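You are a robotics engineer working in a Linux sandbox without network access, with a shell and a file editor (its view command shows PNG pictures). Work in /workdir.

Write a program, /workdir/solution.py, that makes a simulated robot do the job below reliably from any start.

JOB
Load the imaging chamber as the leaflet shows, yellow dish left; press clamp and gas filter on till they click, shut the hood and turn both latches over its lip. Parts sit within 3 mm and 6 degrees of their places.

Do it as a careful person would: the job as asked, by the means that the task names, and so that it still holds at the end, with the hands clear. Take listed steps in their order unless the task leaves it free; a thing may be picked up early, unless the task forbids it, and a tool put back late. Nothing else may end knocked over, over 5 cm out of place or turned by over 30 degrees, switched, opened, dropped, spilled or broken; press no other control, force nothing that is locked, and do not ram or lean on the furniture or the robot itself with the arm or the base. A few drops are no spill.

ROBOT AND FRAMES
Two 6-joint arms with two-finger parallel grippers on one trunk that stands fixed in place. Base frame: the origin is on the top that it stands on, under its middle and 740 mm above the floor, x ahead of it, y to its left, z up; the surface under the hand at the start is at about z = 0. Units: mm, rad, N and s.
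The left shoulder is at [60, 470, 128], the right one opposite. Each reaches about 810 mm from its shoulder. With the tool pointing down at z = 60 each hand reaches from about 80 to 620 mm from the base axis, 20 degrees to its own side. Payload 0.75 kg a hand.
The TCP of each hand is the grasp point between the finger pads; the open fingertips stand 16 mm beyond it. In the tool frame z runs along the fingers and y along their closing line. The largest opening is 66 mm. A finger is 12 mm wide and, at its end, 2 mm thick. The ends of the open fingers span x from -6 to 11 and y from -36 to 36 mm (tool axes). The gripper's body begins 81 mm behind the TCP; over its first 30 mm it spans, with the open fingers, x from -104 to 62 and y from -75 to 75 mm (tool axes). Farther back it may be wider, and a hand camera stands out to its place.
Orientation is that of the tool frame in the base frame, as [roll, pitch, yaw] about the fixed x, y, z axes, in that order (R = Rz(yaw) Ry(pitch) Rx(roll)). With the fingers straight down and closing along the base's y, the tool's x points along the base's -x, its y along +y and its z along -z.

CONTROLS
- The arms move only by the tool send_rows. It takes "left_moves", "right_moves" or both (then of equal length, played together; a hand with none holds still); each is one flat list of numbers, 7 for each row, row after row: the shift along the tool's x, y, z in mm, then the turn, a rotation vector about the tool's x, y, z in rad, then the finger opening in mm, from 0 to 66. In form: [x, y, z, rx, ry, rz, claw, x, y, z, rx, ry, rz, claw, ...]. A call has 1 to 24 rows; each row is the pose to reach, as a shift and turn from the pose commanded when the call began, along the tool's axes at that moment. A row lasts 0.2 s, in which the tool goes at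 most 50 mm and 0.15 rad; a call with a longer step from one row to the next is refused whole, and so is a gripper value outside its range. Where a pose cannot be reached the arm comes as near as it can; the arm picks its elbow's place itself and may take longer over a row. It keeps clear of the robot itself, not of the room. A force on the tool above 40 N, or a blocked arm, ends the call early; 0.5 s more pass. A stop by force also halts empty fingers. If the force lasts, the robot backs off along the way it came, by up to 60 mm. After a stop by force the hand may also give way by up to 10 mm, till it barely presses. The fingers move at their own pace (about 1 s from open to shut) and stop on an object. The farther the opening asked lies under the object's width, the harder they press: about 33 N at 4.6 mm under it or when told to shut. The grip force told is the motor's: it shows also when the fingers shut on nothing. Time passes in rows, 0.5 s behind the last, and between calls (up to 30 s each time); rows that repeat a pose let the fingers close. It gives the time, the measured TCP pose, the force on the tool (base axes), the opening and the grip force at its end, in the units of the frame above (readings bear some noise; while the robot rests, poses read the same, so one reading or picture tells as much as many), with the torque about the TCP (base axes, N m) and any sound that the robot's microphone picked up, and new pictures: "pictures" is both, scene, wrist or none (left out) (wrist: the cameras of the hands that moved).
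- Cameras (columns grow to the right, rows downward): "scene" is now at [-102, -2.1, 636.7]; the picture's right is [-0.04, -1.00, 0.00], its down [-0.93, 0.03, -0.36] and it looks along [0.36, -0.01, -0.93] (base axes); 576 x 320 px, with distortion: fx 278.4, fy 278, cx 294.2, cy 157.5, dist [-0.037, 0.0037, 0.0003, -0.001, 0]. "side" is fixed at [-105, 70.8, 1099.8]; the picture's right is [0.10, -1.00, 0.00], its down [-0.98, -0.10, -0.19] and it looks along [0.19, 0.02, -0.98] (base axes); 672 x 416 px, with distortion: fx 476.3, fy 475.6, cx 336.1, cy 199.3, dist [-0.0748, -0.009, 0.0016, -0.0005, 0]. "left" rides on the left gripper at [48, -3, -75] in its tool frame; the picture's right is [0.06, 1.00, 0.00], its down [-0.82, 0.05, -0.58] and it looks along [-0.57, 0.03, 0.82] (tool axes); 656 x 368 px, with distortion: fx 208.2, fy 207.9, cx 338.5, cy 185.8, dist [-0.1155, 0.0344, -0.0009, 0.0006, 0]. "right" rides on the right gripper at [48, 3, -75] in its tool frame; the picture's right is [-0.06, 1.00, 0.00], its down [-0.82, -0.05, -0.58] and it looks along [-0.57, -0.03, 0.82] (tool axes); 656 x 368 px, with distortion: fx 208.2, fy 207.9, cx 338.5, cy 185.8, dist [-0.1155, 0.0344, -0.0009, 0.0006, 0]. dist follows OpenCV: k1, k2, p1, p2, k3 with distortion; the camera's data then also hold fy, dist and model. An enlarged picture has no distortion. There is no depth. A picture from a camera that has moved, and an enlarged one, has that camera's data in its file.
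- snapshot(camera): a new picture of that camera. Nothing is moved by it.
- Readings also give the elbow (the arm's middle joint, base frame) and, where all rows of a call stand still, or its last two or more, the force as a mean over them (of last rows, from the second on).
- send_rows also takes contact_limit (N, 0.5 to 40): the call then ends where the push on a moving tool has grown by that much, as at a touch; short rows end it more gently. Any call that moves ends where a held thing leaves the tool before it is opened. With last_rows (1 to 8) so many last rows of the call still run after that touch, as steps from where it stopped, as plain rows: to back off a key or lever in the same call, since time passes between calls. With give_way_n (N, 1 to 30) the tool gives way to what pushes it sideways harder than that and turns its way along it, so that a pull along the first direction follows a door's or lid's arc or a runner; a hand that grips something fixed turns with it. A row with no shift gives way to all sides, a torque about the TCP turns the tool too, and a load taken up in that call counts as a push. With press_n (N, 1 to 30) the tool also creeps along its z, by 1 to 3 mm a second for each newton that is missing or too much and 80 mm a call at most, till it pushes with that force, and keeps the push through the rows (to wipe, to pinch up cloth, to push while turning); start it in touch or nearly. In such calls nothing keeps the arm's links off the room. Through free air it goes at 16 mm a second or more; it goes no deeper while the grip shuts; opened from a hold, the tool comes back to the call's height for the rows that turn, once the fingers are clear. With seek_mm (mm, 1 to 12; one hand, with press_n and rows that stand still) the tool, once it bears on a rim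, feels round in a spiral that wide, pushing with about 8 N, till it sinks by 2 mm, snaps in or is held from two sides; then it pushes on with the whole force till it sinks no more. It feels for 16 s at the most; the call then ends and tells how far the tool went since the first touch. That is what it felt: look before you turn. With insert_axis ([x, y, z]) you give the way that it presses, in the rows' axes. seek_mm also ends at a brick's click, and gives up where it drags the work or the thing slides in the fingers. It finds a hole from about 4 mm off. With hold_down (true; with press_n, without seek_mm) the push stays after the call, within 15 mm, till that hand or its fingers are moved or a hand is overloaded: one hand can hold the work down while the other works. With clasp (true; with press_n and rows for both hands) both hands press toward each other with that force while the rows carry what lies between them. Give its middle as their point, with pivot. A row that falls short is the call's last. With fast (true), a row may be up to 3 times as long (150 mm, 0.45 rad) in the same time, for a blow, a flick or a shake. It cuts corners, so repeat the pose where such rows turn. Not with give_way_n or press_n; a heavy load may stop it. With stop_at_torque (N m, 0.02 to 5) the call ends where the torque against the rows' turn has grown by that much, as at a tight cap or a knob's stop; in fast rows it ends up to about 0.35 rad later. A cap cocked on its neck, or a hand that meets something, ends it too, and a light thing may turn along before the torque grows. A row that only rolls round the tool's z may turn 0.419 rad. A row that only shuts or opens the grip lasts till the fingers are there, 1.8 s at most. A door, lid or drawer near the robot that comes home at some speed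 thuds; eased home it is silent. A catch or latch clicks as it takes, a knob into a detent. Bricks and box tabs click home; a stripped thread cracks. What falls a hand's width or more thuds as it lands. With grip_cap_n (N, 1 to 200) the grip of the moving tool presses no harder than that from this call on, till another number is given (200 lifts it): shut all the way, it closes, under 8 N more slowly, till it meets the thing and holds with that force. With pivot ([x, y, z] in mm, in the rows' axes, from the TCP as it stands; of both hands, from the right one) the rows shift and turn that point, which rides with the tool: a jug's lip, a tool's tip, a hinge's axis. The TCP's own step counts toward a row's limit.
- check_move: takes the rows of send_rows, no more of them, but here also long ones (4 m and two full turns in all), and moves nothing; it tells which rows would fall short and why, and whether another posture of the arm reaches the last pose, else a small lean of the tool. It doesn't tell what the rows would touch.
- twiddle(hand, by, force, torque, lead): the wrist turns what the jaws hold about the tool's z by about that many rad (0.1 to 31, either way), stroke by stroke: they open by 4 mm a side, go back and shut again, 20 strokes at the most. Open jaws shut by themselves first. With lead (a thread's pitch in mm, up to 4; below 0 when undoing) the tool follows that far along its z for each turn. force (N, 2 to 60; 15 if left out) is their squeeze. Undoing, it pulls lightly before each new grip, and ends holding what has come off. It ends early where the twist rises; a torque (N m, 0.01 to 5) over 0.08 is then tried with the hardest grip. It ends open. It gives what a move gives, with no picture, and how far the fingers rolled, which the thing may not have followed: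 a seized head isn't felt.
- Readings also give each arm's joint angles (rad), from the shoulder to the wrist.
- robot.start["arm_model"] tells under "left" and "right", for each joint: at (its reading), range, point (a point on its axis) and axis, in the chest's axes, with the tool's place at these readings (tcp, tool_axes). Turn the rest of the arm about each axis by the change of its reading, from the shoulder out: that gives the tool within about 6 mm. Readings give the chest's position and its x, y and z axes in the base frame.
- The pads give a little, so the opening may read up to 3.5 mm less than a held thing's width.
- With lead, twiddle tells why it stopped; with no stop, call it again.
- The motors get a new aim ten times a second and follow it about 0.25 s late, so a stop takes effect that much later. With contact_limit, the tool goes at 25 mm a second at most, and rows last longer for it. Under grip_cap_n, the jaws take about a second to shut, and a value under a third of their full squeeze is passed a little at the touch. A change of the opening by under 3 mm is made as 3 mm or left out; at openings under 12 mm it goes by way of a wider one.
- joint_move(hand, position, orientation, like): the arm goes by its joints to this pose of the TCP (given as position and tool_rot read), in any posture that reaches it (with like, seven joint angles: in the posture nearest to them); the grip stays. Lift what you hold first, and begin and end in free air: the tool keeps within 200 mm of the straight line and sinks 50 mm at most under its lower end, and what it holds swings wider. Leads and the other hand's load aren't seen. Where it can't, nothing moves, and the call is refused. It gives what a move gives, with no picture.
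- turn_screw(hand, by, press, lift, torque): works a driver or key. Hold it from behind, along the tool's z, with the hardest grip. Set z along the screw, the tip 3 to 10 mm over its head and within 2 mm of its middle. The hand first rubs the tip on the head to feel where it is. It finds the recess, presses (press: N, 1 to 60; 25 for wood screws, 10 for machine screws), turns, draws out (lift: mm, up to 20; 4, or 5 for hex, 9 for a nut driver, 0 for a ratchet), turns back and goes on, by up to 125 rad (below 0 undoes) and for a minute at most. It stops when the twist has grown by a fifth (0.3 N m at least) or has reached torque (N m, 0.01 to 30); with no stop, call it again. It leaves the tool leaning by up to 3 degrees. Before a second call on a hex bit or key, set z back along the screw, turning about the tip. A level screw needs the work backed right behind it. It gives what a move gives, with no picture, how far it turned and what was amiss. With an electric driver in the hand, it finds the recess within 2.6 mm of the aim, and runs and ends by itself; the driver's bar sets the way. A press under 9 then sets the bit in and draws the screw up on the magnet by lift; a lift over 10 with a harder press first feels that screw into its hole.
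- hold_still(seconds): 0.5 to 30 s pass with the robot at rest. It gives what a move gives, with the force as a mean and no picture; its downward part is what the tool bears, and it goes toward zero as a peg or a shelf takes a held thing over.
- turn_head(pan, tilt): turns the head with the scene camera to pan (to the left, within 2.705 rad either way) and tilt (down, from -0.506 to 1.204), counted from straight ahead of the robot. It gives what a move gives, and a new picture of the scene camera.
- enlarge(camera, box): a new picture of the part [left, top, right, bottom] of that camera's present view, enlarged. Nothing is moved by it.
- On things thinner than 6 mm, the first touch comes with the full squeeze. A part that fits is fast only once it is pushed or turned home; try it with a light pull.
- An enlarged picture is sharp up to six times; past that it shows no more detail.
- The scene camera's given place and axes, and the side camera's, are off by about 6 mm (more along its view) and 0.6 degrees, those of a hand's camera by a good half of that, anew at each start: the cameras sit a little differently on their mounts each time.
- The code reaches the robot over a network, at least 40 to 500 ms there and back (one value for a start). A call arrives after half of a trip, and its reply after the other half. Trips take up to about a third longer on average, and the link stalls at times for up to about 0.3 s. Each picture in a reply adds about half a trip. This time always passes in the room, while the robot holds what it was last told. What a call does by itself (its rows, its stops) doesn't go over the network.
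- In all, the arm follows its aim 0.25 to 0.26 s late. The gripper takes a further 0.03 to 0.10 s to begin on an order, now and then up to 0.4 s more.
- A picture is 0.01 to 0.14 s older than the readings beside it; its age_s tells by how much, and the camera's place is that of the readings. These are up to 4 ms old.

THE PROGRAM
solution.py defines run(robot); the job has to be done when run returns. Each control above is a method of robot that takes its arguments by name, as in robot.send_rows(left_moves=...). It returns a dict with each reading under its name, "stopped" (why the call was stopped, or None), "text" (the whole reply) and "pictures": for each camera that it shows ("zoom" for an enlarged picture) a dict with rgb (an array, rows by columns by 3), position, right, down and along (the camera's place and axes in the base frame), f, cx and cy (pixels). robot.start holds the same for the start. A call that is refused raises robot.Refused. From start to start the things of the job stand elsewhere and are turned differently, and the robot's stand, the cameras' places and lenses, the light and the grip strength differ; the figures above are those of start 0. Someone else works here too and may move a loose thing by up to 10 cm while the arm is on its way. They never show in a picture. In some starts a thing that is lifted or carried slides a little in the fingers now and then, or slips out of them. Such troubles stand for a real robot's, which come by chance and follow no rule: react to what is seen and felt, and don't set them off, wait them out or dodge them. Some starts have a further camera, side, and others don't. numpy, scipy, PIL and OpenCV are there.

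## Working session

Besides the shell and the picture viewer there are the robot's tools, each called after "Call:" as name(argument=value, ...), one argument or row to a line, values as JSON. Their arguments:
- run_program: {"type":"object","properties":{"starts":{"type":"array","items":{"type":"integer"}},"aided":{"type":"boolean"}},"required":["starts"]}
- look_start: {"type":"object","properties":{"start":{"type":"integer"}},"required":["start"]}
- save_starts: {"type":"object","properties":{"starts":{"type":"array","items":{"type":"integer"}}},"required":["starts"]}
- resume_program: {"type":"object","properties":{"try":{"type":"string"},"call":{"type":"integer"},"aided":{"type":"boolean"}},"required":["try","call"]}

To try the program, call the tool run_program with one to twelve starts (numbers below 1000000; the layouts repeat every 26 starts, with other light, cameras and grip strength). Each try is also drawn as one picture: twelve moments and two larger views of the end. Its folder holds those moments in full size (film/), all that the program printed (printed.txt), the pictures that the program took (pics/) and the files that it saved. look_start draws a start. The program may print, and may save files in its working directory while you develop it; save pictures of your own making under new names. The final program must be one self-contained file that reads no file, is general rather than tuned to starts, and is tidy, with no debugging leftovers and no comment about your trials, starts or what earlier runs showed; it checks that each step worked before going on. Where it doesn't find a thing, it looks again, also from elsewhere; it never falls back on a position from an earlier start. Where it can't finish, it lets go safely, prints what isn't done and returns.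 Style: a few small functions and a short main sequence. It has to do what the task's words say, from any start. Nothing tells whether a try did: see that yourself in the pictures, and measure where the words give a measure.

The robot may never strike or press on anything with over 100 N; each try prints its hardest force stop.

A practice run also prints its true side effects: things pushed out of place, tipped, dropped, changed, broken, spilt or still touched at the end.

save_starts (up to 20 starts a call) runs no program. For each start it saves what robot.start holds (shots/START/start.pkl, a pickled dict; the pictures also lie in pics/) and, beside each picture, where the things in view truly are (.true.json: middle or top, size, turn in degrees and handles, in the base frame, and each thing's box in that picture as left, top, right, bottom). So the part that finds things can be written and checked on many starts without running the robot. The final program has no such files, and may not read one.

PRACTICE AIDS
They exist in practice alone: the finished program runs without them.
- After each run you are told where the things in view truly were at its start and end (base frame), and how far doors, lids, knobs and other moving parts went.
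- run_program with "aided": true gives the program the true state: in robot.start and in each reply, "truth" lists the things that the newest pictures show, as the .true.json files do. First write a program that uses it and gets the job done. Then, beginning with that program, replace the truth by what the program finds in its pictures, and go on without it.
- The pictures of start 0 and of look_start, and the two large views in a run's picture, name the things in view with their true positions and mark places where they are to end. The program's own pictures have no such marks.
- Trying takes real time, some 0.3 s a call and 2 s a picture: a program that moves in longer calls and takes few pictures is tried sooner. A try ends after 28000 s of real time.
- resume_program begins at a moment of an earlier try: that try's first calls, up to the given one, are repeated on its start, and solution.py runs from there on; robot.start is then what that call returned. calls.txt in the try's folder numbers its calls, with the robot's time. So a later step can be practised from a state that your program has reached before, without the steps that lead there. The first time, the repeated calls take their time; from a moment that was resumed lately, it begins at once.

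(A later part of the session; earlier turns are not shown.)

```bash
cd /workdir/dev; cat s6_steps.py z0.py z1.py st.py
```

```text
# ------------------------------------------------------------------ the steps of the job

def tool_at(tips, yaw, lean=0.0):
    """The tool's pose with its fingertips at a pose's origin, leaning about its closing line."""
    return tips @ shift(z=5 * abs(np.sin(lean))) @ spin(z=yaw) @ DOWN @ spin(y=lean) @ inv(TIPS)


def strain(hand, pose, others, opening):
    """How cramped, far or awkward it is for the hand to come down to this pose."""
    slack = min(hand.slack(shift(z=z) @ pose) for z in (0, 50))
    awkward = 8 * wrap(yaw_of(pose @ DOWN) - hand.yaw, 2 * PI) ** 2 + 150 * (1 + pose[2, 2])
    if slack < -15 or awkward > 60:
        return 1e4 - slack
    gaps = np.min([hand.gaps(shift(z=z) @ pose, others, opening) for z in (0, 30)], axis=0)
    return awkward + np.square((12 - gaps).clip(min=0)).sum() + np.square(min(0, slack - 15))


def plan_grip(cell, part):
    """The hand, its pose in the part's frame, and the part's pose over its seat."""
    others, plans = cell.bodies(part), []
    long = part.solids is TROUGH
    turns = np.radians((0, 180) if long else range(0, 360, 15))
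    ways_round = [0, PI] if part.period else turns
    for hand in cell.hands:
        @cache
        def strain_at_seat(along, turn, lean):
            grip = tool_at(shift(along, 0, part.tips), turn, lean)
            return strain(hand, lowering_pose(cell, part) @ grip, others, part.width + 6)

        for along, turn, lean in product((0, -25, 25, -45, 45) if long else [0], turns, np.radians((0, -9, -18, 9))):
            grip = tool_at(shift(along, 0, part.tips), turn, lean)
            cost = abs(along) / 2 + strain(hand, part.pose @ grip, others, part.width + 16)
            if cost < 1e4:
                plans += [(cost + strain_at_seat(along * np.cos(way), round((turn + way) % (2 * PI), 4), lean),
                           hand, grip, way) for way in ways_round]
    cost, hand, grip, way = min(plans, key=lambda plan: plan[0], default=(1e4, None, None, None))
    if cost >= 1e4:
        raise Trouble(f"no hand can take the {part.name} to its place")
    return hand, grip, way


def lowering_pose(cell, part):
    """The part's pose as it is let go. The trough leans forward, to keep the gripper off the hood."""
    return part.place() @ shift(z=2) @ spin(x=np.radians(-11)) if part.solids is TROUGH else part.place()


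def pick(hand, part, grip):
    hand.jaws(min(66, part.width + 16))
    hand.travel(shift(z=55) @ part.pose @ grip)
    for height, across in ((25, 8), (0, 2)):
        pose = hand.measure(part, doubt(across, across / 2, .01, across / 100))
        part.pose = level(pose, pose[2, 3])
        hand.settle(shift(z=height + 3) @ part.pose @ grip, within=1)
    pose = hand.measure(part, doubt(2, 1, .01, .02))
    part.pose = level(pose, pose[2, 3])
    hand.go(part.pose @ grip, step=3)
    if abs(hand.jaws(0) - part.width + 1) > 3.5:
        raise Trouble(f"the {part.name} is not in the fingers")
    hand.load, hand.hold = part, inv(hand.pose()) @ part.pose
    hand.go(shift(z=25) @ hand.pose(), step=6)
    watch(hand, doubt(2, 2, .04, .04))


def watch(hand, covariance=doubt(1.5, 1.5, .02, .02)):
    """Measures the held part anew, and returns its pose."""
    pose = hand.measure(hand.load, covariance)
    hand.hold = inv(hand.pose()) @ pose
    return pose


def offset(part, pose, goal):
    """How far the part's outline is beside and above where it would be at goal."""
    corners = part.solids[0].corners * (1, 1, 0) if part.period else np.zeros((1, 3))
    away = apply(pose, corners) - apply(goal, corners)
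    return np.hypot(*away[:, :2].T).max(), away[:, 2].max()


def line_up(hand, goal):
    """Holds the part exactly at goal."""
    for _ in range(4):
        hand.settle(goal @ inv(hand.hold))
        beside, above = offset(hand.load, watch(hand), goal)
        if beside < 1 and abs(above) < 3:
            return


def lower(hand, part, goal):
    """Lowers the part to goal and tells whether it got home."""
    tool = goal @ inv(hand.hold)
    hand.clicked = False
    hand.go(shift(z=part.entry / 2) @ tool, step=1.3)
    for force in (14, 35) if part.clicks else (12, 14):
        hand.push(tool[2, 3] - (5 if part.clicks else 0.3), force)
        if hand.pose()[2, 3] > tool[2, 3] + (4 if part.clicks else 1.3) and force < 30:
            hand.wiggle()
    hand.go(hand.pose())
    return hand.clicked if part.clicks else offset(part, watch(hand), goal)[1] < 2


def set_down(hand, part, goal):
    hand.travel(shift(z=part.entry + 20) @ goal @ inv(hand.hold))
    watch(hand, doubt(3, 3, .05, .05))
    hand.settle(shift(z=part.entry + 15) @ goal @ inv(hand.hold), within=1.5)
    for _ in range(4):
        watch(hand)
        line_up(hand, shift(z=part.entry + 4) @ goal)
        if lower(hand, part, goal):
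            return
        hand.go(shift(z=part.entry + 10) @ goal @ inv(hand.hold), step=3)
    raise Trouble(f"the {part.name} does not go into its place")


def let_go(hand, width):
    hand.load = None
    hand.jaws(min(66, width + 9))
    hand.go(hand.pose() @ shift(z=-25), step=5)


def load(cell, part):
    cell.survey()
    hand, grip, way = plan_grip(cell, part)
    hand.look()
    pick(hand, part, grip)
    set_down(hand, part, lowering_pose(cell, part) @ spin(z=way))
    let_go(hand, part.width)
    part.pose = part.place()
    pose = hand.measure(part, doubt(2, 2, .03, .02))
    beside, above = offset(part, pose, part.place())
    print(part.name, beside, above)
    if beside > 2.5 or above > 2:
        raise Trouble(f"the {part.name} does not sit in its place")
    part.pose, part.fixed = level(pose, part.pose[2, 3]), True
    hand.park()


def cheapest(options, what):
    cost, *choice = min(options, key=lambda option: option[0])
    if cost >= 1e4:
        raise Trouble(f"no hand reaches {what}")
    return choice


def hood_angle(hand):
    """Measures how far the hood stands open."""
    cell, hinge = hand.cell, hand.cell.hood_at(0)
    covariance = doubt(.5, .5, .003, .003)
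    covariance[3:, 3:] += np.outer(hinge[:3, 1], hinge[:3, 1]) * 0.05 ** 2
    turned = inv(hinge) @ hand.measure(cell.hood, covariance, enough=0.45)
    return np.arctan2(turned[0, 2], turned[0, 0])


def shut_hood(cell):
    """Holds the handle so lightly that it swivels in the fingers, and eases the hood home."""
    def grip(angle, lean):
        handle = shift(*apply(cell.hood_at(angle), HANDLE))
        return handle @ tool_at(shift(), yaw_of(cell.chamber.pose), lean * angle / HOOD_OPEN) @ shift(z=6)

    others = cell.bodies(cell.hood)
    hand, lean = cheapest([(sum(strain(hand, grip(angle, lean), others, 40) for angle in (0, HOOD_OPEN)), hand, lean)
                           for hand in cell.hands for lean in np.radians((0, -8, -16))], "the hood")
    hand.jaws(50)
    hand.travel(shift(z=45) @ grip(HOOD_OPEN, lean))
    hand.look()
    hand.settle(shift(z=15) @ grip(HOOD_OPEN, lean), within=1)
    hand.look()
    hand.settle(grip(HOOD_OPEN, lean), within=1)
    if abs(hand.jaws(0, force=10) - 29) > 4:
        raise Trouble("the hood's handle is not in the fingers")
    angles = np.radians([*range(102, 15, -3), *range(15, -2, -1)])
    hand.follow([grip(angle, lean) for angle in angles])
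    cell.hood.pose = cell.hood_at(0)
    let_go(hand, 30)
    hand.go(shift(z=40) @ hand.pose())
    angle = hood_angle(hand)
    print("hood", np.degrees(angle))
    if angle > 0.015:
        raise Trouble("the hood is not shut")
    hand.park()


def turn_latch(cell, latch, by):
    """Turns a latch about its axis, with the hand leaning away from the hood."""
    start, others = latch.pose, cell.bodies(latch)

    def grip(share, yaw, lean):
        return start @ shift(z=40) @ spin(y=-lean) @ tool_at(shift(), yaw + share * by)

    hand, yaw, lean = cheapest([(sum(strain(hand, grip(share, yaw, lean), others, 14) for share in (0, .5, 1)),
                                 hand, yaw, lean) for hand in cell.hands for yaw in both(PI / 2)
                                for lean in np.radians((0, 3, 6))], f"the {latch.name}")
    hand.jaws(16)
    hand.travel(shift(z=45) @ grip(0, yaw, lean))
    for height in (22, 12):
        hand.look()
        hand.settle(shift(z=height) @ grip(0, yaw, lean))
    hand.go(grip(0, yaw, lean), step=3)
    if abs(hand.jaws(0) - 6) > 3:
        raise Trouble(f"the {latch.name} is not in the fingers")
    hand.follow([grip(share, yaw, lean) for share in np.linspace(0.05, 1.02, 20)])
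    latch.pose = start @ spin(z=by)
    let_go(hand, 6)
    left = wrap(yaw_of(hand.measure(latch, doubt(.5, .5, .005, .2))) - yaw_of(latch.pose), PI)
    print(latch.name, np.degrees(left))
    if abs(left) > 0.08:
        raise Trouble(f"the {latch.name} is not turned home")
    hand.park()


def recover(hand):
    if hand.load:
        raise Trouble("holding")
    hand.go(shift(z=30) @ hand.pose())
    hand.park()


def attempt(step, cell, *details):
    for _ in range(3):
        try:
            return step(cell, *details)
        except Trouble as trouble:
            print(trouble)
            for hand in cell.hands:
                recover(hand)
    raise Trouble("given up")


def run(robot):
    cell = Cell(robot)
    for hand in cell.hands:
        hand.wake()
    robot.turn_head(pan=0, tilt=1.2)
    cell.find_chamber()
    for part in cell.parts:
        attempt(load, cell, part)
    attempt(shut_hood, cell)
    for latch, by in zip(cell.latches, (-PI / 2, PI / 2)):
        attempt(turn_latch, cell, latch, by)

import pickle as _pk, time as _time
np.set_printoptions(precision=1, suppress=True, linewidth=220)
_LOG=[]; _fit=fit; _OUT=open('log.txt','w')
def log(*a): print(*a,file=_OUT,flush=True)
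def _show(view,solids,pose,text,sc=1.5):
    im=(255*(view.rgb/255)**0.75).astype(np.uint8)
    im=cv2.resize(im,None,fx=sc,fy=sc,interpolation=cv2.INTER_CUBIC)[:,:,::-1].copy()
    px,nr,_,tones=outline(view,solids,pose)
    if len(px):
        gap,w=nearest_edges(view,px,nr,tones,.8)
        for u,k in zip(px,w): cv2.circle(im,tuple(np.round(((u+0.5)*sc-0.5)*16).astype(int).tolist()),14,(0,255,0) if k>.15 else (255,0,255),-1,cv2.LINE_AA,4)
    cv2.putText(im,text,(3,14),0,0.5,(0,0,0),3); cv2.putText(im,text,(3,14),0,0.5,(0,255,255),1)
    return im
def fit(view,solids,guess,covariance,tries=3):
    r=_fit(view,solids,guess,covariance,tries); n=len(_LOG)
    name=next((k for k,v in globals().items() if v is solids),'marks' if len(solids)>8 else 'other')
    t=twist_to(guess,r[0]); npx=len(outline(view,solids,r[0])[0])
    text='fit %d %s q=%.2f n=%d d=%s %s'%(n,name,r[1],npx,t[:3],np.degrees(t[3:])); log('   ',text)
    cv2.imwrite('fit_%03d.jpg'%n,_show(view,solids,r[0],text),[1,88])
    _LOG.append(dict(name=name,rgb=view.rgb.astype(np.uint8),focal=view.focal,centre=view.centre,dist=view.dist,view=view.pose,guess=guess,cov=covariance,pose=r[0],q=r[1]))
    return r
def dump(): _pk.dump(_LOG,open('fits.pkl','wb'))

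_run=run; _TR={}
def _wrapm(cls,name,after):
    f=getattr(cls,name)
    def g(self,*a,**k):
        try: return f(self,*a,**k)
        finally: after(self,*a,**k)
    setattr(cls,name,g)
def _after_send(h,aims,**k):
    r=h.reply; extra=[l for l in r['text'].split('\n') if any(w in l.lower() for w in('sound','click','thud','heard','short','stop'))]
    log(h.side,'t=%.0f'%r['t'],'rows',len(aims),'at',h.pose()[:3,3],'F',np.array(h.reading('wrist_force')),'open',h.reading('opening'),r['stopped'] or '',*extra)
_wrapm(Hand,'send',_after_send)
def _after_settle(h,goal,within=.5):
    t=twist_to(h.pose(),goal); log('  settled miss',t[:3],np.degrees(t[3:]),'sag',h.sag*1000)
_wrapm(Hand,'settle',_after_settle)
_wrapm(Hand,'wiggle',lambda h: log('  wiggled'))
def _after_look(h,at=None): log('  look err',np.degrees(h.error[:6]),h.error[6:])
_wrapm(Hand,'look',_after_look)
def _trace(name):
    f=globals()[name]
    def g(*a,**k):
        t0=_time.time(); log('>>',name,*[x.name for x in a if hasattr(x,'name')])
        r=f(*a,**k)
        if name=='plan_grip': log('   plan',r[0].side,'yaw',np.degrees(yaw_of(a[1].pose@r[1]@DOWN)).round(),'lean',np.degrees(np.arcsin(r[1][2,0])).round(),r[1][:3,3],'way',np.degrees(r[2]),'%.1fs'%(_time.time()-t0))
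        if name=='offset': log('   offset %.2f %.2f'%r,(a[1]-a[2])[:3,3],np.degrees(twist_to(a[2],a[1])[3:]))
        return r
    globals()[name]=g
for _n in('load','plan_grip','pick','set_down','line_up','lower','let_go','offset','shut_hood','turn_latch'):
    if _n in globals(): _trace(_n)
def run(robot):
    try: _run(robot)
    except Trouble as e: print('GAVE UP',e)
    finally: dump()
import json,pickle,glob,sys,time,os
for _f in sorted(glob.glob('/workdir/dev/s[1-8]_*.py')): exec(compile(open(_f).read(),_f,'exec'))
np.set_printoptions(precision=2, suppress=True, linewidth=200)
def load(path):
    path=path.replace('.png','').replace('.json','')
    c=json.load(open(path+'.json'))
    for k in ('position','right','down','along','dist'):
        if k in c: c[k]=np.array(c[k],float)
    c['rgb']=cv2.imread(path+'.png')[:,:,::-1].copy()
    return c
def show(view,items,sc=1.5,text='',gamma=0.7,size=None):
    im=(255*(view.rgb/255)**gamma).astype(np.uint8)
    im=cv2.resize(im,None,fx=sc,fy=sc,interpolation=cv2.INTER_CUBIC)[:,:,::-1].copy()
    cols=[(0,255,0),(255,0,255),(0,200,255),(255,255,0)]
    for n,(solids,pose) in enumerate(items):
        px,nr,_,_=outline(view,solids,pose)
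        for u in px: cv2.circle(im,tuple(np.round(((u+0.5)*sc-0.5)*16).astype(int).tolist()),14,cols[n%4],-1,cv2.LINE_AA,4)
    if size: im=cv2.resize(im,size,interpolation=cv2.INTER_AREA)
    cv2.putText(im,text,(3,14),0,0.5,(0,0,0),3); cv2.putText(im,text,(3,14),0,0.5,(0,255,255),1)
    return im
def sheet(ims,cols,out='/workdir/pics/m.png'):
    h,w=ims[0].shape[:2]; ims=[i if i.shape[:2]==(h,w) else cv2.resize(i,(w,h)) for i in ims]
    while len(ims)%cols: ims.append(np.zeros_like(ims[0]))
    cv2.imwrite(out,np.vstack([np.hstack(ims[i:i+cols]) for i in range(0,len(ims),cols)]))
def fview(r):
    v=View.__new__(View); v.rgb=r['rgb'].astype(np.float32); v.focal,v.centre,v.dist,v.pose,v.blockers=r['focal'],r['centre'],r['dist'],r['view'],[]
    return v
```

```bash
cd /workdir; ls runs | tail -8; ls runs/023_start0 | head -20; ls runs/023_start0/film; ls shots; cat dev/mont.py; cat runs/023_start0/printed.txt
```

```text
016_start0
017_start0
018_start0
019_start0
020_start0
021_start0
022_start0
023_start0
calls.txt
film
film.png
fit_000.jpg
fit_001.jpg
fit_002.jpg
fit_003.jpg
fit_004.jpg
fit_005.jpg
fit_006.jpg
fit_007.jpg
fit_008.jpg
fit_009.jpg
fit_010.jpg
fit_011.jpg
fit_012.jpg
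fit_013.jpg
fit_014.jpg
fit_015.jpg
fit_016.jpg
00_0s.png
01_26s.png
02_45s.png
03_97s.png
04_135s.png
05_211s.png
06_288s.png
07_398s.png
08_444s.png
09_542s.png
10_629s.png
11_744s.png
0
1
10
11
12
2
3
4
5
6
7
8
9
import sys,cv2,numpy as np,glob
# usage: mont.py out cols scale rot files...
out,cols,sc,rot=sys.argv[1],int(sys.argv[2]),float(sys.argv[3]),int(sys.argv[4])
fs=sys.argv[5:]
ims=[]
for f in fs:
    im=cv2.imread(f)
    if rot and 'scene' not in f and 'side' not in f: im=im[::-1,::-1].copy()
    im=cv2.resize(im,(int(656*sc),int(368*sc)),interpolation=cv2.INTER_AREA if sc<1 else cv2.INTER_CUBIC)
    cv2.putText(im,f.split('/')[-1][:-4],(3,14),cv2.FONT_HERSHEY_SIMPLEX,0.45,(0,255,255),1)
    ims.append(im)
while len(ims)%cols: ims.append(np.zeros_like(ims[0]))
cv2.imwrite(out,np.vstack([np.hstack(ims[i:i+cols]) for i in range(0,len(ims),cols)]))
trough 1.051975379721525 -0.3253831281337263
carrier 0.46857430202337386 0.5264885528054499
yellow dish 0.3720902935432537 0.8079746306169362
red dish 1.1947441779919123 0.30570361525655443
cover of the yellow dish 1.6160656056567175 0.04235637854125329
cover of the red dish 0.4067667074490262 -0.6422221101375314
clamp 2.4880757638372315 -0.35835636008695815
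gas filter 0.8738530300597446 1.0954995907280995
hood 0.37600915966848175
left latch 0.4291117000129311
right latch -0.025331323009293395
```

```bash
cd /workdir; grep -v "look err\|^left t\|^right t" runs/023_start0/log.txt | cut -c1-170 | head -230
```

```text
    fit 0 other q=0.65 n=198 d=[-3.  -2.2  1.4] [0.3 0.2 0. ]
    fit 1 other q=0.66 n=198 d=[ 2.5 -2.4  1.3] [-0.  -0.2 -0.3]
    fit 2 marks q=0.95 n=533 d=[ 3.9  0.9 -7.7] [ 0.1  0.4 -0.5]
    fit 3 marks q=0.94 n=528 d=[12.5 -3.7 -2.3] [-0.4 -0.3  0.4]
>> load trough
    fit 4 LEAFLET q=0.98 n=67 d=[-2.7  0.6  0.6] [0.5 0.1 0.2]
    fit 5 TROUGH q=0.95 n=212 d=[-0.9 -0.8 -0.8] [-0.2  0.3 -0.7]
    fit 6 CARRIER q=0.98 n=250 d=[-0.7  0.7  0.2] [-0.1  0.1  0.2]
    fit 7 DISH q=0.82 n=100 d=[-0.8  1.4  0.2] [-0.   0.  -0.1]
    fit 8 DISH q=0.68 n=98 d=[1.3 3.2 0.2] [-0. -0.  0.]
    fit 9 DISH q=0.82 n=100 d=[-0.7  1.4  0.1] [-0.   0.  -0.1]
    fit 10 COVER q=0.95 n=102 d=[ 0.   0.1 -0.3] [0.  0.  0.2]
    fit 11 COVER q=0.91 n=102 d=[-0.   0.2 -0.3] [ 0.   0.1 -0.1]
    fit 12 CLAMP q=0.96 n=220 d=[0.5 0.3 0.6] [ 0.1 -0.1  2.9]
    fit 13 FILTER q=0.98 n=48 d=[ 0.  0. -0.] [-0. -0.  0.]
>> plan_grip trough
   plan left yaw -85.0 lean -0.0 [-22.4   0.   28. ] way 180.0 0.1s
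    fit 14 marks q=0.91 n=263 d=[18.4 -4.1  3.5] [-0.1  1.8  3.4]
>> pick trough
    fit 15 marks q=0.75 n=48 d=[ 0.8  0.9 -0.2] [-0.   0.  -0.2]
    fit 16 TROUGH q=0.71 n=212 d=[-1.7  3.2 -4.2] [0.1 0.  0.7]
  settled miss [ 0.1 -0.9  1.2] [-0.2 -0.3  0.1] sag [ -0.9 -14.4  -3.4  -0.4  -2.4  -0.7]
    fit 17 marks q=0.72 n=33 d=[0.4 3.5 1.9] [ 0.3 -0.1  0.1]
    fit 18 TROUGH q=0.67 n=212 d=[ 0.5 -3.8 -2. ] [ 0.6  0.  -0. ]
  settled miss [0.6 0.3 0.4] [-0.   0.   0.1] sag [  0.4 -14.4  -4.3  -0.8  -1.2   0.1]
    fit 19 marks q=0.76 n=23 d=[0.7 0.7 0.1] [0.1 0.  0.1]
    fit 20 TROUGH q=0.68 n=212 d=[-0.1 -0.6 -0.2] [ 0.4 -0.   0. ]
    fit 21 marks q=0.67 n=12 d=[-0.3 -0.3  0.1] [-0.  0. -0.]
    fit 22 TROUGH q=0.64 n=192 d=[-0.  -0.1 -0.2] [ 0.5 -0.4  0.1]
>> set_down trough
    fit 23 marks q=0.89 n=162 d=[-7.3  2.  -2.7] [-0.4  0.3  0.2]
    fit 24 TROUGH q=0.67 n=192 d=[-0.1  0.3  0.6] [0.5 0.  0.2]
  settled miss [-0.2 -0.1  1.4] [-0.4 -0.3 -0.1] sag [ -0.8 -17.5  -2.    1.9  -4.1  -2.3]
    fit 25 marks q=0.92 n=139 d=[ 0.5 -0.3  0.2] [-0.   0.1  0.1]
    fit 26 TROUGH q=0.67 n=191 d=[-0.  0.  0.] [ 0. -0. -0.]
>> line_up
  settled miss [ 0.6 -0.1 -0.2] [-0.3  0.1 -0.1] sag [  0.9 -12.4 -10.9   1.    0.5   0.4]
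    fit 27 marks q=0.89 n=129 d=[ 0.2  0.1 -0.1] [ 0.  -0.  -0.1]
    fit 28 TROUGH q=0.66 n=192 d=[ 0. -0. -0.] [-0. -0. -0.]
>> offset trough
   offset 0.76 0.22 [-0.7  0.1 -0. ] [ 0.2 -0.1  0. ]
>> lower trough
    fit 29 marks q=0.83 n=111 d=[-0.  -0.1 -0.2] [-0.  0.  0.]
    fit 30 TROUGH q=0.50 n=191 d=[-0.2 -0.4  0.6] [-0.8  0.  -0.2]
>> offset trough
   offset 1.08 1.15 [ 0.5 -0.8  0.4] [-0.6  0.  -0.2]
>> let_go
    fit 31 marks q=0.95 n=169 d=[-0.1  0.1  0.1] [ 0. -0. -0.]
    fit 32 TROUGH q=0.68 n=212 d=[-0.4 -0.8 -1.4] [-0.6  1.2 -0.2]
>> offset trough
   offset 1.05 -0.33 [-0.4 -0.8 -1.4] [-0.6  1.2 -0.2]
>> load carrier
    fit 33 LEAFLET q=0.98 n=65 d=[ 0.4 -0.2  0.2] [ 0.1  0.  -0. ]
    fit 34 CARRIER q=0.94 n=251 d=[-0.4 -0.6  0.1] [ 0.  -0.   0.1]
    fit 35 DISH q=0.56 n=98 d=[ 0.2 -1.3  0.1] [0. 0. 0.]
    fit 36 DISH q=0.57 n=100 d=[ 1.1 -0.9  0.1] [-0. -0.  0.]
    fit 37 COVER q=0.95 n=102 d=[-0.1 -0.  -0. ] [0. 0. 0.]
    fit 38 COVER q=0.93 n=102 d=[-0.4  0.1 -0. ] [ 0.  0. -0.]
    fit 39 CLAMP q=0.99 n=220 d=[-0.1  0.2 -0. ] [-0. -0. -0.]
    fit 40 FILTER q=0.67 n=48 d=[-0.3 -0.  -0. ] [-0. -0.  0.]
>> plan_grip carrier
   plan left yaw -98.0 lean -0.0 [-2.6  0.  27. ] way 0.0 0.4s
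    fit 41 marks q=0.74 n=432 d=[ 0.2 -3.  -0. ] [-0.2 -0.4 -0.2]
>> pick carrier
    fit 42 marks q=0.81 n=347 d=[ 0.4  1.4 -0. ] [ 0.5  0.  -0. ]
    fit 43 CARRIER q=0.94 n=209 d=[-0.3 -0.1 -1.9] [0.  0.1 0. ]
  settled miss [-0.8  0.2 -0.8] [ 0. -0. -0.] sag [  0.7 -13.2  -7.4  -0.4   0.8   1.5]
    fit 44 marks q=0.81 n=342 d=[ 0.8 -0.1 -0.4] [0.  0.1 0.2]
    fit 45 CARRIER q=0.90 n=185 d=[0.2 0.2 0.4] [ 0.1 -0.  -0.1]
  settled miss [-0.4  0.4 -1.2] [0.1 0.2 0.2] sag [  1.4 -10.9  -6.8  -1.6  -0.1   1.2]
    fit 46 marks q=0.85 n=266 d=[-0.1  0.2 -0.1] [-0. -0.  0.]
    fit 47 CARRIER q=0.92 n=174 d=[ 0.1 -0.1  0.2] [ 0.  -0.1 -0. ]
    fit 48 marks q=0.94 n=72 d=[-0.3 -0.1  0. ] [ 0.   0.  -0.1]
    fit 49 CARRIER q=0.83 n=128 d=[-0.2  0.4  0. ] [ 0.1 -0.1  0. ]
>> set_down carrier
    fit 50 marks q=0.98 n=134 d=[-0.2  0.5 -2.4] [0.1 0.2 0.2]
    fit 51 CARRIER q=0.84 n=128 d=[ 0.  -0.  -0.1] [-0.   0.1  0. ]
  settled miss [ 0.1 -0.4  0.5] [-0.3  0.1 -0. ] sag [  0.8 -14.   -7.9  -2.9  -1.7   1.4]
    fit 52 marks q=0.85 n=196 d=[0.3 0.2 0.5] [-0.2  0.1  0. ]
    fit 53 CARRIER q=0.88 n=128 d=[0.  0.1 0.2] [ 0.  -0.1  0. ]
>> line_up
  settled miss [0.4 0.3 1. ] [-0.2 -0.1  0.2] sag [  1.  -16.   -6.7  -2.1  -2.7  -0.2]
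    fit 54 marks q=0.81 n=192 d=[-0.2 -0.3 -0.1] [-0.1 -0.1 -0.1]
    fit 55 CARRIER q=0.87 n=128 d=[-0.   0.   0.1] [-0.   0.1 -0. ]
>> offset carrier
   offset 0.46 -0.63 [-0.3  0.2 -1. ] [ 0.2  0.3 -0. ]
>> lower carrier
    fit 56 marks q=0.78 n=173 d=[ 0.1 -0.  -0.2] [ 0.   0.  -0.1]
    fit 57 CARRIER q=0.91 n=42 d=[-0.  -0.3 -0.4] [ 0.2 -0.   0. ]
>> offset carrier
   offset 1.17 -0.22 [ 0.2 -1.1 -0.7] [-0.4 -0.1  0. ]
>> let_go
    fit 58 marks q=0.83 n=238 d=[0.  0.2 0.2] [-0. -0.  0.]
    fit 59 CARRIER q=0.98 n=54 d=[ 0.1 -0.5 -0.2] [ 0.6 -0.1 -0. ]
>> offset carrier
   offset 0.47 0.53 [ 0.1 -0.5 -0.2] [ 0.6 -0.1 -0. ]
>> load yellow dish
    fit 60 LEAFLET q=0.98 n=65 d=[ 0.4 -0.2  0.2] [ 0.1  0.  -0. ]
    fit 61 DISH q=0.55 n=98 d=[ 0.3 -1.3  0.1] [0. 0. 0.]
    fit 62 DISH q=0.57 n=100 d=[ 1.1 -0.9  0.1] [-0. -0.  0.]
    fit 63 COVER q=0.95 n=102 d=[-0.1 -0.  -0. ] [0. 0. 0.]
    fit 64 COVER q=0.93 n=102 d=[-0.4  0.  -0. ] [ 0.  0. -0.]
    fit 65 CLAMP q=0.99 n=220 d=[-0.1  0.2 -0. ] [-0.  -0.  -0.1]
    fit 66 FILTER q=0.70 n=48 d=[-0.3 -0.  -0. ] [-0. -0.  0.]
>> plan_grip yellow dish
   plan right yaw 90.0 lean -9.0 [ 0.   0.1 23.5] way 270.0 0.4s
    fit 67 marks q=0.79 n=446 d=[-13.8   9.5   6.8] [ 1.  -0.2  2.3]
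>> pick yellow dish
    fit 68 marks q=0.62 n=327 d=[10.3  0.4  5.4] [-0.  -0.5  0.4]
    fit 69 DISH q=0.84 n=91 d=[-0.1  0.1 -0.2] [-0.1  0.  -0.2]
  settled miss [-0.2  0.2  0.7] [ 0.2 -0.1  0.1] sag [  0.6 -13.3  -5.9  -2.5  -0.1   1.8]
    fit 70 marks q=0.61 n=367 d=[-0.6 -0.2  0.3] [-0.   0.   0.2]
    fit 71 DISH q=0.78 n=91 d=[-0.2  0.3 -0.5] [-0.1 -0.   0. ]
  settled miss [-0.3 -0.  -0.2] [-0.1  0.  -0.2] sag [  1.3 -12.8  -6.2  -2.8   0.3   4.6]
    fit 72 marks q=0.63 n=344 d=[ 0.3  0.  -0.5] [-0.1  0.1  0. ]
    fit 73 DISH q=0.81 n=89 d=[-0.2 -0.1 -0.2] [-0.  0.  0.]
    fit 74 marks q=0.54 n=253 d=[-0.   0.3  0.3] [ 0.1  0.  -0. ]
    fit 75 DISH q=0.80 n=72 d=[ 0.   0.2 -0. ] [ 0.3 -0.3 -0. ]
>> set_down yellow dish
    fit 76 marks q=0.88 n=241 d=[ 1.6  0.  -4. ] [-0.   0.2 -0.3]
    fit 77 DISH q=0.87 n=72 d=[-0. -0. -0.] [-0.   0.4  0. ]
  settled miss [0.1 1.2 5.2] [ 0.7  0.1 -0. ] sag [  0.9 -17.   -6.5  -1.2  -0.9   4.2]
    fit 78 marks q=0.80 n=200 d=[-0.1  0.2  0.2] [ 0.1 -0.1  0.1]
    fit 79 DISH q=0.95 n=72 d=[-0.  -0.2  0.3] [-0.2 -0.1  0. ]
>> line_up
  settled miss [0.2 0.5 2.3] [0.2 0.  0.1] sag [ -0.  -20.7  -8.6   0.9   0.    0.7]
    fit 80 marks q=0.76 n=194 d=[ 0.   0.2 -0.3] [0. 0. 0.]
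    fit 81 DISH q=0.89 n=69 d=[-0.  -0.2  0.2] [-0.3 -0.1 -0. ]
>> offset yellow dish
   offset 1.05 -2.20 [-0.2 -1.  -2.2] [-0.5 -0.1 -0.1]
  settled miss [-0.8 -1.2 -1.9] [-0.2  0.1 -0.1] sag [  0.2 -21.2 -10.9   1.2   0.9   0.6]
    fit 82 marks q=0.77 n=196 d=[0.1 0.1 0.3] [ 0. -0.  0.]
    fit 83 DISH q=0.89 n=72 d=[0.  0.1 0. ] [0.1 0.  0. ]
>> offset yellow dish
   offset 1.33 1.31 [0.7 1.1 1.3] [ 0.2 -0.   0. ]
  settled miss [ 0.1  0.4 -0.2] [ 0.3 -0.1  0. ] sag [ -0.3 -22.9  -7.8   0.6  -3.1   0.1]
    fit 84 marks q=0.75 n=197 d=[-0.4  0.1 -0. ] [-0.  0. -0.]
    fit 85 DISH q=0.89 n=71 d=[ 0.  -0.1  0. ] [-0.2 -0.  -0. ]
>> offset yellow dish
   offset 0.86 0.06 [ 0.3 -0.8  0.1] [-0.5 -0.   0. ]
>> lower yellow dish
  wiggled
    fit 86 marks q=0.67 n=184 d=[ 0.2  0.8 -0.3] [-0.   0.1  0. ]
    fit 87 DISH q=0.90 n=58 d=[ 0.  -0.  -0.1] [-0.7 -0.2 -0. ]
>> offset yellow dish
   offset 0.38 0.47 [0.1 0.3 0.5] [-0.1 -0.2  0. ]
>> let_go
    fit 88 marks q=0.83 n=217 d=[ 0.2 -0.2  0.1] [-0.1  0.  -0. ]
    fit 89 DISH q=0.76 n=74 d=[0.1 0.3 0.8] [ 0.  -0.2 -0. ]
>> offset yellow dish
   offset 0.37 0.81 [0.1 0.3 0.8] [ 0.  -0.2 -0. ]
>> load red dish
    fit 90 LEAFLET q=0.98 n=65 d=[ 0.4 -0.2  0.2] [ 0.1  0.  -0. ]
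    fit 91 DISH q=0.57 n=100 d=[ 1.1 -0.9  0.1] [-0. -0.  0.]
    fit 92 COVER q=0.94 n=102 d=[-0.1 -0.  -0. ] [0. 0. 0.]
    fit 93 COVER q=0.93 n=102 d=[-0.4  0.1 -0. ] [ 0.  0. -0.]
    fit 94 CLAMP q=0.99 n=220 d=[-0.1  0.2 -0. ] [-0.  -0.  -0.1]
    fit 95 FILTER q=0.67 n=48 d=[-0.3 -0.  -0. ] [-0. -0.  0.]
>> plan_grip red dish
   plan right yaw 90.0 lean -9.0 [ 0.   0.1 23.5] way 239.99999999999997 0.9s
    fit 96 marks q=0.63 n=561 d=[-2.6 -0.1 -3.6] [-0.1  0.1  0. ]
>> pick red dish
    fit 97 marks q=0.78 n=256 d=[-1.2 -0.5  3.4] [ 0.3  0.1 -0. ]
    fit 98 DISH q=0.83 n=92 d=[ 0.2  0.6 -0.2] [-0.2  0.  -0.3]
  settled miss [ 0.3 -0.3 -1.6] [-0.2 -0.1  0.4] sag [  1.2 -16.4  -7.3  -2.4  -2.5   2.6]
    fit 99 marks q=0.69 n=256 d=[-0.2 -0.6  0.2] [-0.1 -0.1  0.1]
    fit 100 DISH q=0.82 n=91 d=[ 0.   0.5 -0.3] [-0.1  0.1  0. ]
  settled miss [-0.2  0.  -1.1] [-0.5  0.1 -0.1] sag [  1.  -13.3 -10.2  -0.9   1.6   1.9]
    fit 101 marks q=0.68 n=244 d=[-0.6 -0.5 -0. ] [ 0. -0.  0.]
    fit 102 DISH q=0.81 n=89 d=[ 0.2  0.5 -0.4] [-0.1 -0.   0. ]
    fit 103 marks q=0.93 n=161 d=[ 0.3  0.5 -0.3] [-0.  -0.1 -0. ]
    fit 104 DISH q=0.82 n=74 d=[ 0.7  0.1 -0.1] [ 0.2  0.  -0. ]
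>> set_down red dish
    fit 105 marks q=0.86 n=419 d=[ 1.9  0.4 -2.1] [-0.   0.1  0. ]
    fit 106 DISH q=0.64 n=74 d=[ 0.1 -0.  -0.1] [ 0.2  0.  -0. ]
  settled miss [0.6 0.8 2.4] [ 0.1 -0.   0. ] sag [  0.5 -14.  -13.   -0.7   3.9   1. ]
    fit 107 marks q=0.69 n=372 d=[ 0.1 -0.   0.1] [ 0.1  0.1 -0. ]
    fit 108 DISH q=0.94 n=74 d=[-0.1 -0.1  0.1] [-0.   0.1  0. ]
>> line_up
  settled miss [ 0.1 -0.  -0.2] [-0.  -0.1 -0. ] sag [ -0.1 -16.1 -11.   -1.3   1.9   1.2]
    fit 109 marks q=0.67 n=342 d=[-0.   0.   0.3] [0.  0.1 0. ]
    fit 110 DISH q=0.89 n=74 d=[-0.2 -0.2  0.2] [-0.3  0.3  0. ]
>> offset red dish
   offset 0.36 -0.20 [-0.3 -0.2 -0.2] [-0.2  0.3 -0. ]
>> lower red dish
    fit 111 marks q=0.69 n=320 d=[-0.2 -0.1 -0.2] [-0. -0.  0.]
    fit 112 DISH q=0.87 n=59 d=[-0.1 -0.2  0.1] [-0.5  0.2 -0. ]
>> offset red dish
   offset 1.28 0.09 [0.3 1.2 0.1] [-0.1  0.   0.1]
>> let_go
    fit 113 marks q=0.71 n=432 d=[-0.  -0.  -0.1] [-0.   0.1 -0.1]
    fit 114 DISH q=0.75 n=75 d=[0.2 1.2 0.3] [-0.3  0.4  0. ]
>> offset red dish
   offset 1.19 0.31 [0.2 1.2 0.3] [-0.3  0.4  0. ]
>> load cover of the yellow dish
    fit 115 LEAFLET q=0.98 n=65 d=[ 0.4 -0.2  0.2] [ 0.1  0.  -0. ]
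    fit 116 COVER q=0.94 n=102 d=[-0.1 -0.  -0. ] [0. 0. 0.]
    fit 117 COVER q=0.93 n=102 d=[-0.4  0.  -0. ] [ 0.  0. -0.]
    fit 118 CLAMP q=0.99 n=220 d=[-0.1  0.2 -0. ] [-0. -0. -0.]
    fit 119 FILTER q=0.67 n=48 d=[-0.3 -0.  -0. ] [-0. -0. -0.]
>> plan_grip cover of the yellow dish
   plan right yaw 90.0 lean -9.0 [ 0.   0.1 19.5] way 255.00000000000003 0.6s
    fit 120 marks q=0.55 n=610 d=[ 0.1  0.6 -0.4] [ 0.   0.2 -0.1]
>> pick cover of the yellow dish
    fit 121 marks q=0.58 n=723 d=[-0.8  1.9  1.9] [ 0.1 -0.1  0.3]
    fit 122 COVER q=0.90 n=102 d=[-0.   0.2 -1.4] [ 0.1  0.  -0.3]
  settled miss [-0.2  0.1 -0.4] [ 0.  -0.   0.1] sag [  2.  -13.8  -7.   -1.4  -2.1   3. ]
    fit 123 marks q=0.59 n=702 d=[ 0.2 -0.2  0.3] [ 0. -0. -0.]
    fit 124 COVER q=0.96 n=102 d=[-0.   0.2  0.1] [0.1 0.1 0. ]
  settled miss [-0.2 -0.2 -1. ] [0.1 0.  0.1] sag [  1.9 -13.1  -5.7  -0.3  -4.5   1. ]
    fit 125 marks q=0.57 n=685 d=[-0.4  0.2 -0.2] [ 0.  0. -0.]
    fit 126 COVER q=0.78 n=102 d=[0.2 0.1 0. ] [0.2 0.  0. ]
    fit 127 marks q=0.57 n=615 d=[0.3 0.  0.4] [-0.  0. -0.]
    fit 128 COVER q=0.51 n=83 d=[-0.   0.1  0.1] [ 0.4  0.2 -0. ]
>> set_down cover of the yellow dish
    fit 129 marks q=0.78 n=308 d=[ 0.7 -0.4 -1.4] [-0.1  0.4  0. ]
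    fit 130 COVER q=0.70 n=83 d=[ 0.  -0.2  0.1] [-0.5  0.  -0.1]
  settled miss [ 0.8 -0.4 -0.9] [-0.  -0.1 -0.1] sag [  1.4 -13.3  -3.9  -1.1  -5.8   1.8]
    fit 131 marks q=0.78 n=267 d=[ 0.1 -0.1 -0.1] [-0.1  0.   0. ]
    fit 132 COVER q=0.69 n=83 d=[-0.   0.1 -0. ] [ 0.  -0.2  0. ]
>> line_up
  settled miss [-0.3  0.1  1.4] [ 0.1  0.1 -0.1] sag [  0.1 -18.  -15.9  -0.7   4.6   2.2]
    fit 133 marks q=0.78 n=251 d=[-0.1 -0.1 -0.4] [-0.2 -0.1  0.1]
    fit 134 COVER q=0.77 n=83 d=[-0.   0.2 -0.1] [ 0.  -0.4 -0. ]
>> offset cover of the yellow dish
   offset 0.48 -1.17 [ 0.5 -0.1 -1.2] [ 0.  -0.4 -0. ]
>> lower cover of the yellow dish
    fit 135 marks q=0.79 n=228 d=[-0.3 -0.3  0.1] [-0.  0. -0.]
    fit 136 COVER q=0.79 n=83 d=[-0.  -0.1  0. ] [-0.2  0.3  0. ]
>> offset cover of the yellow dish
```

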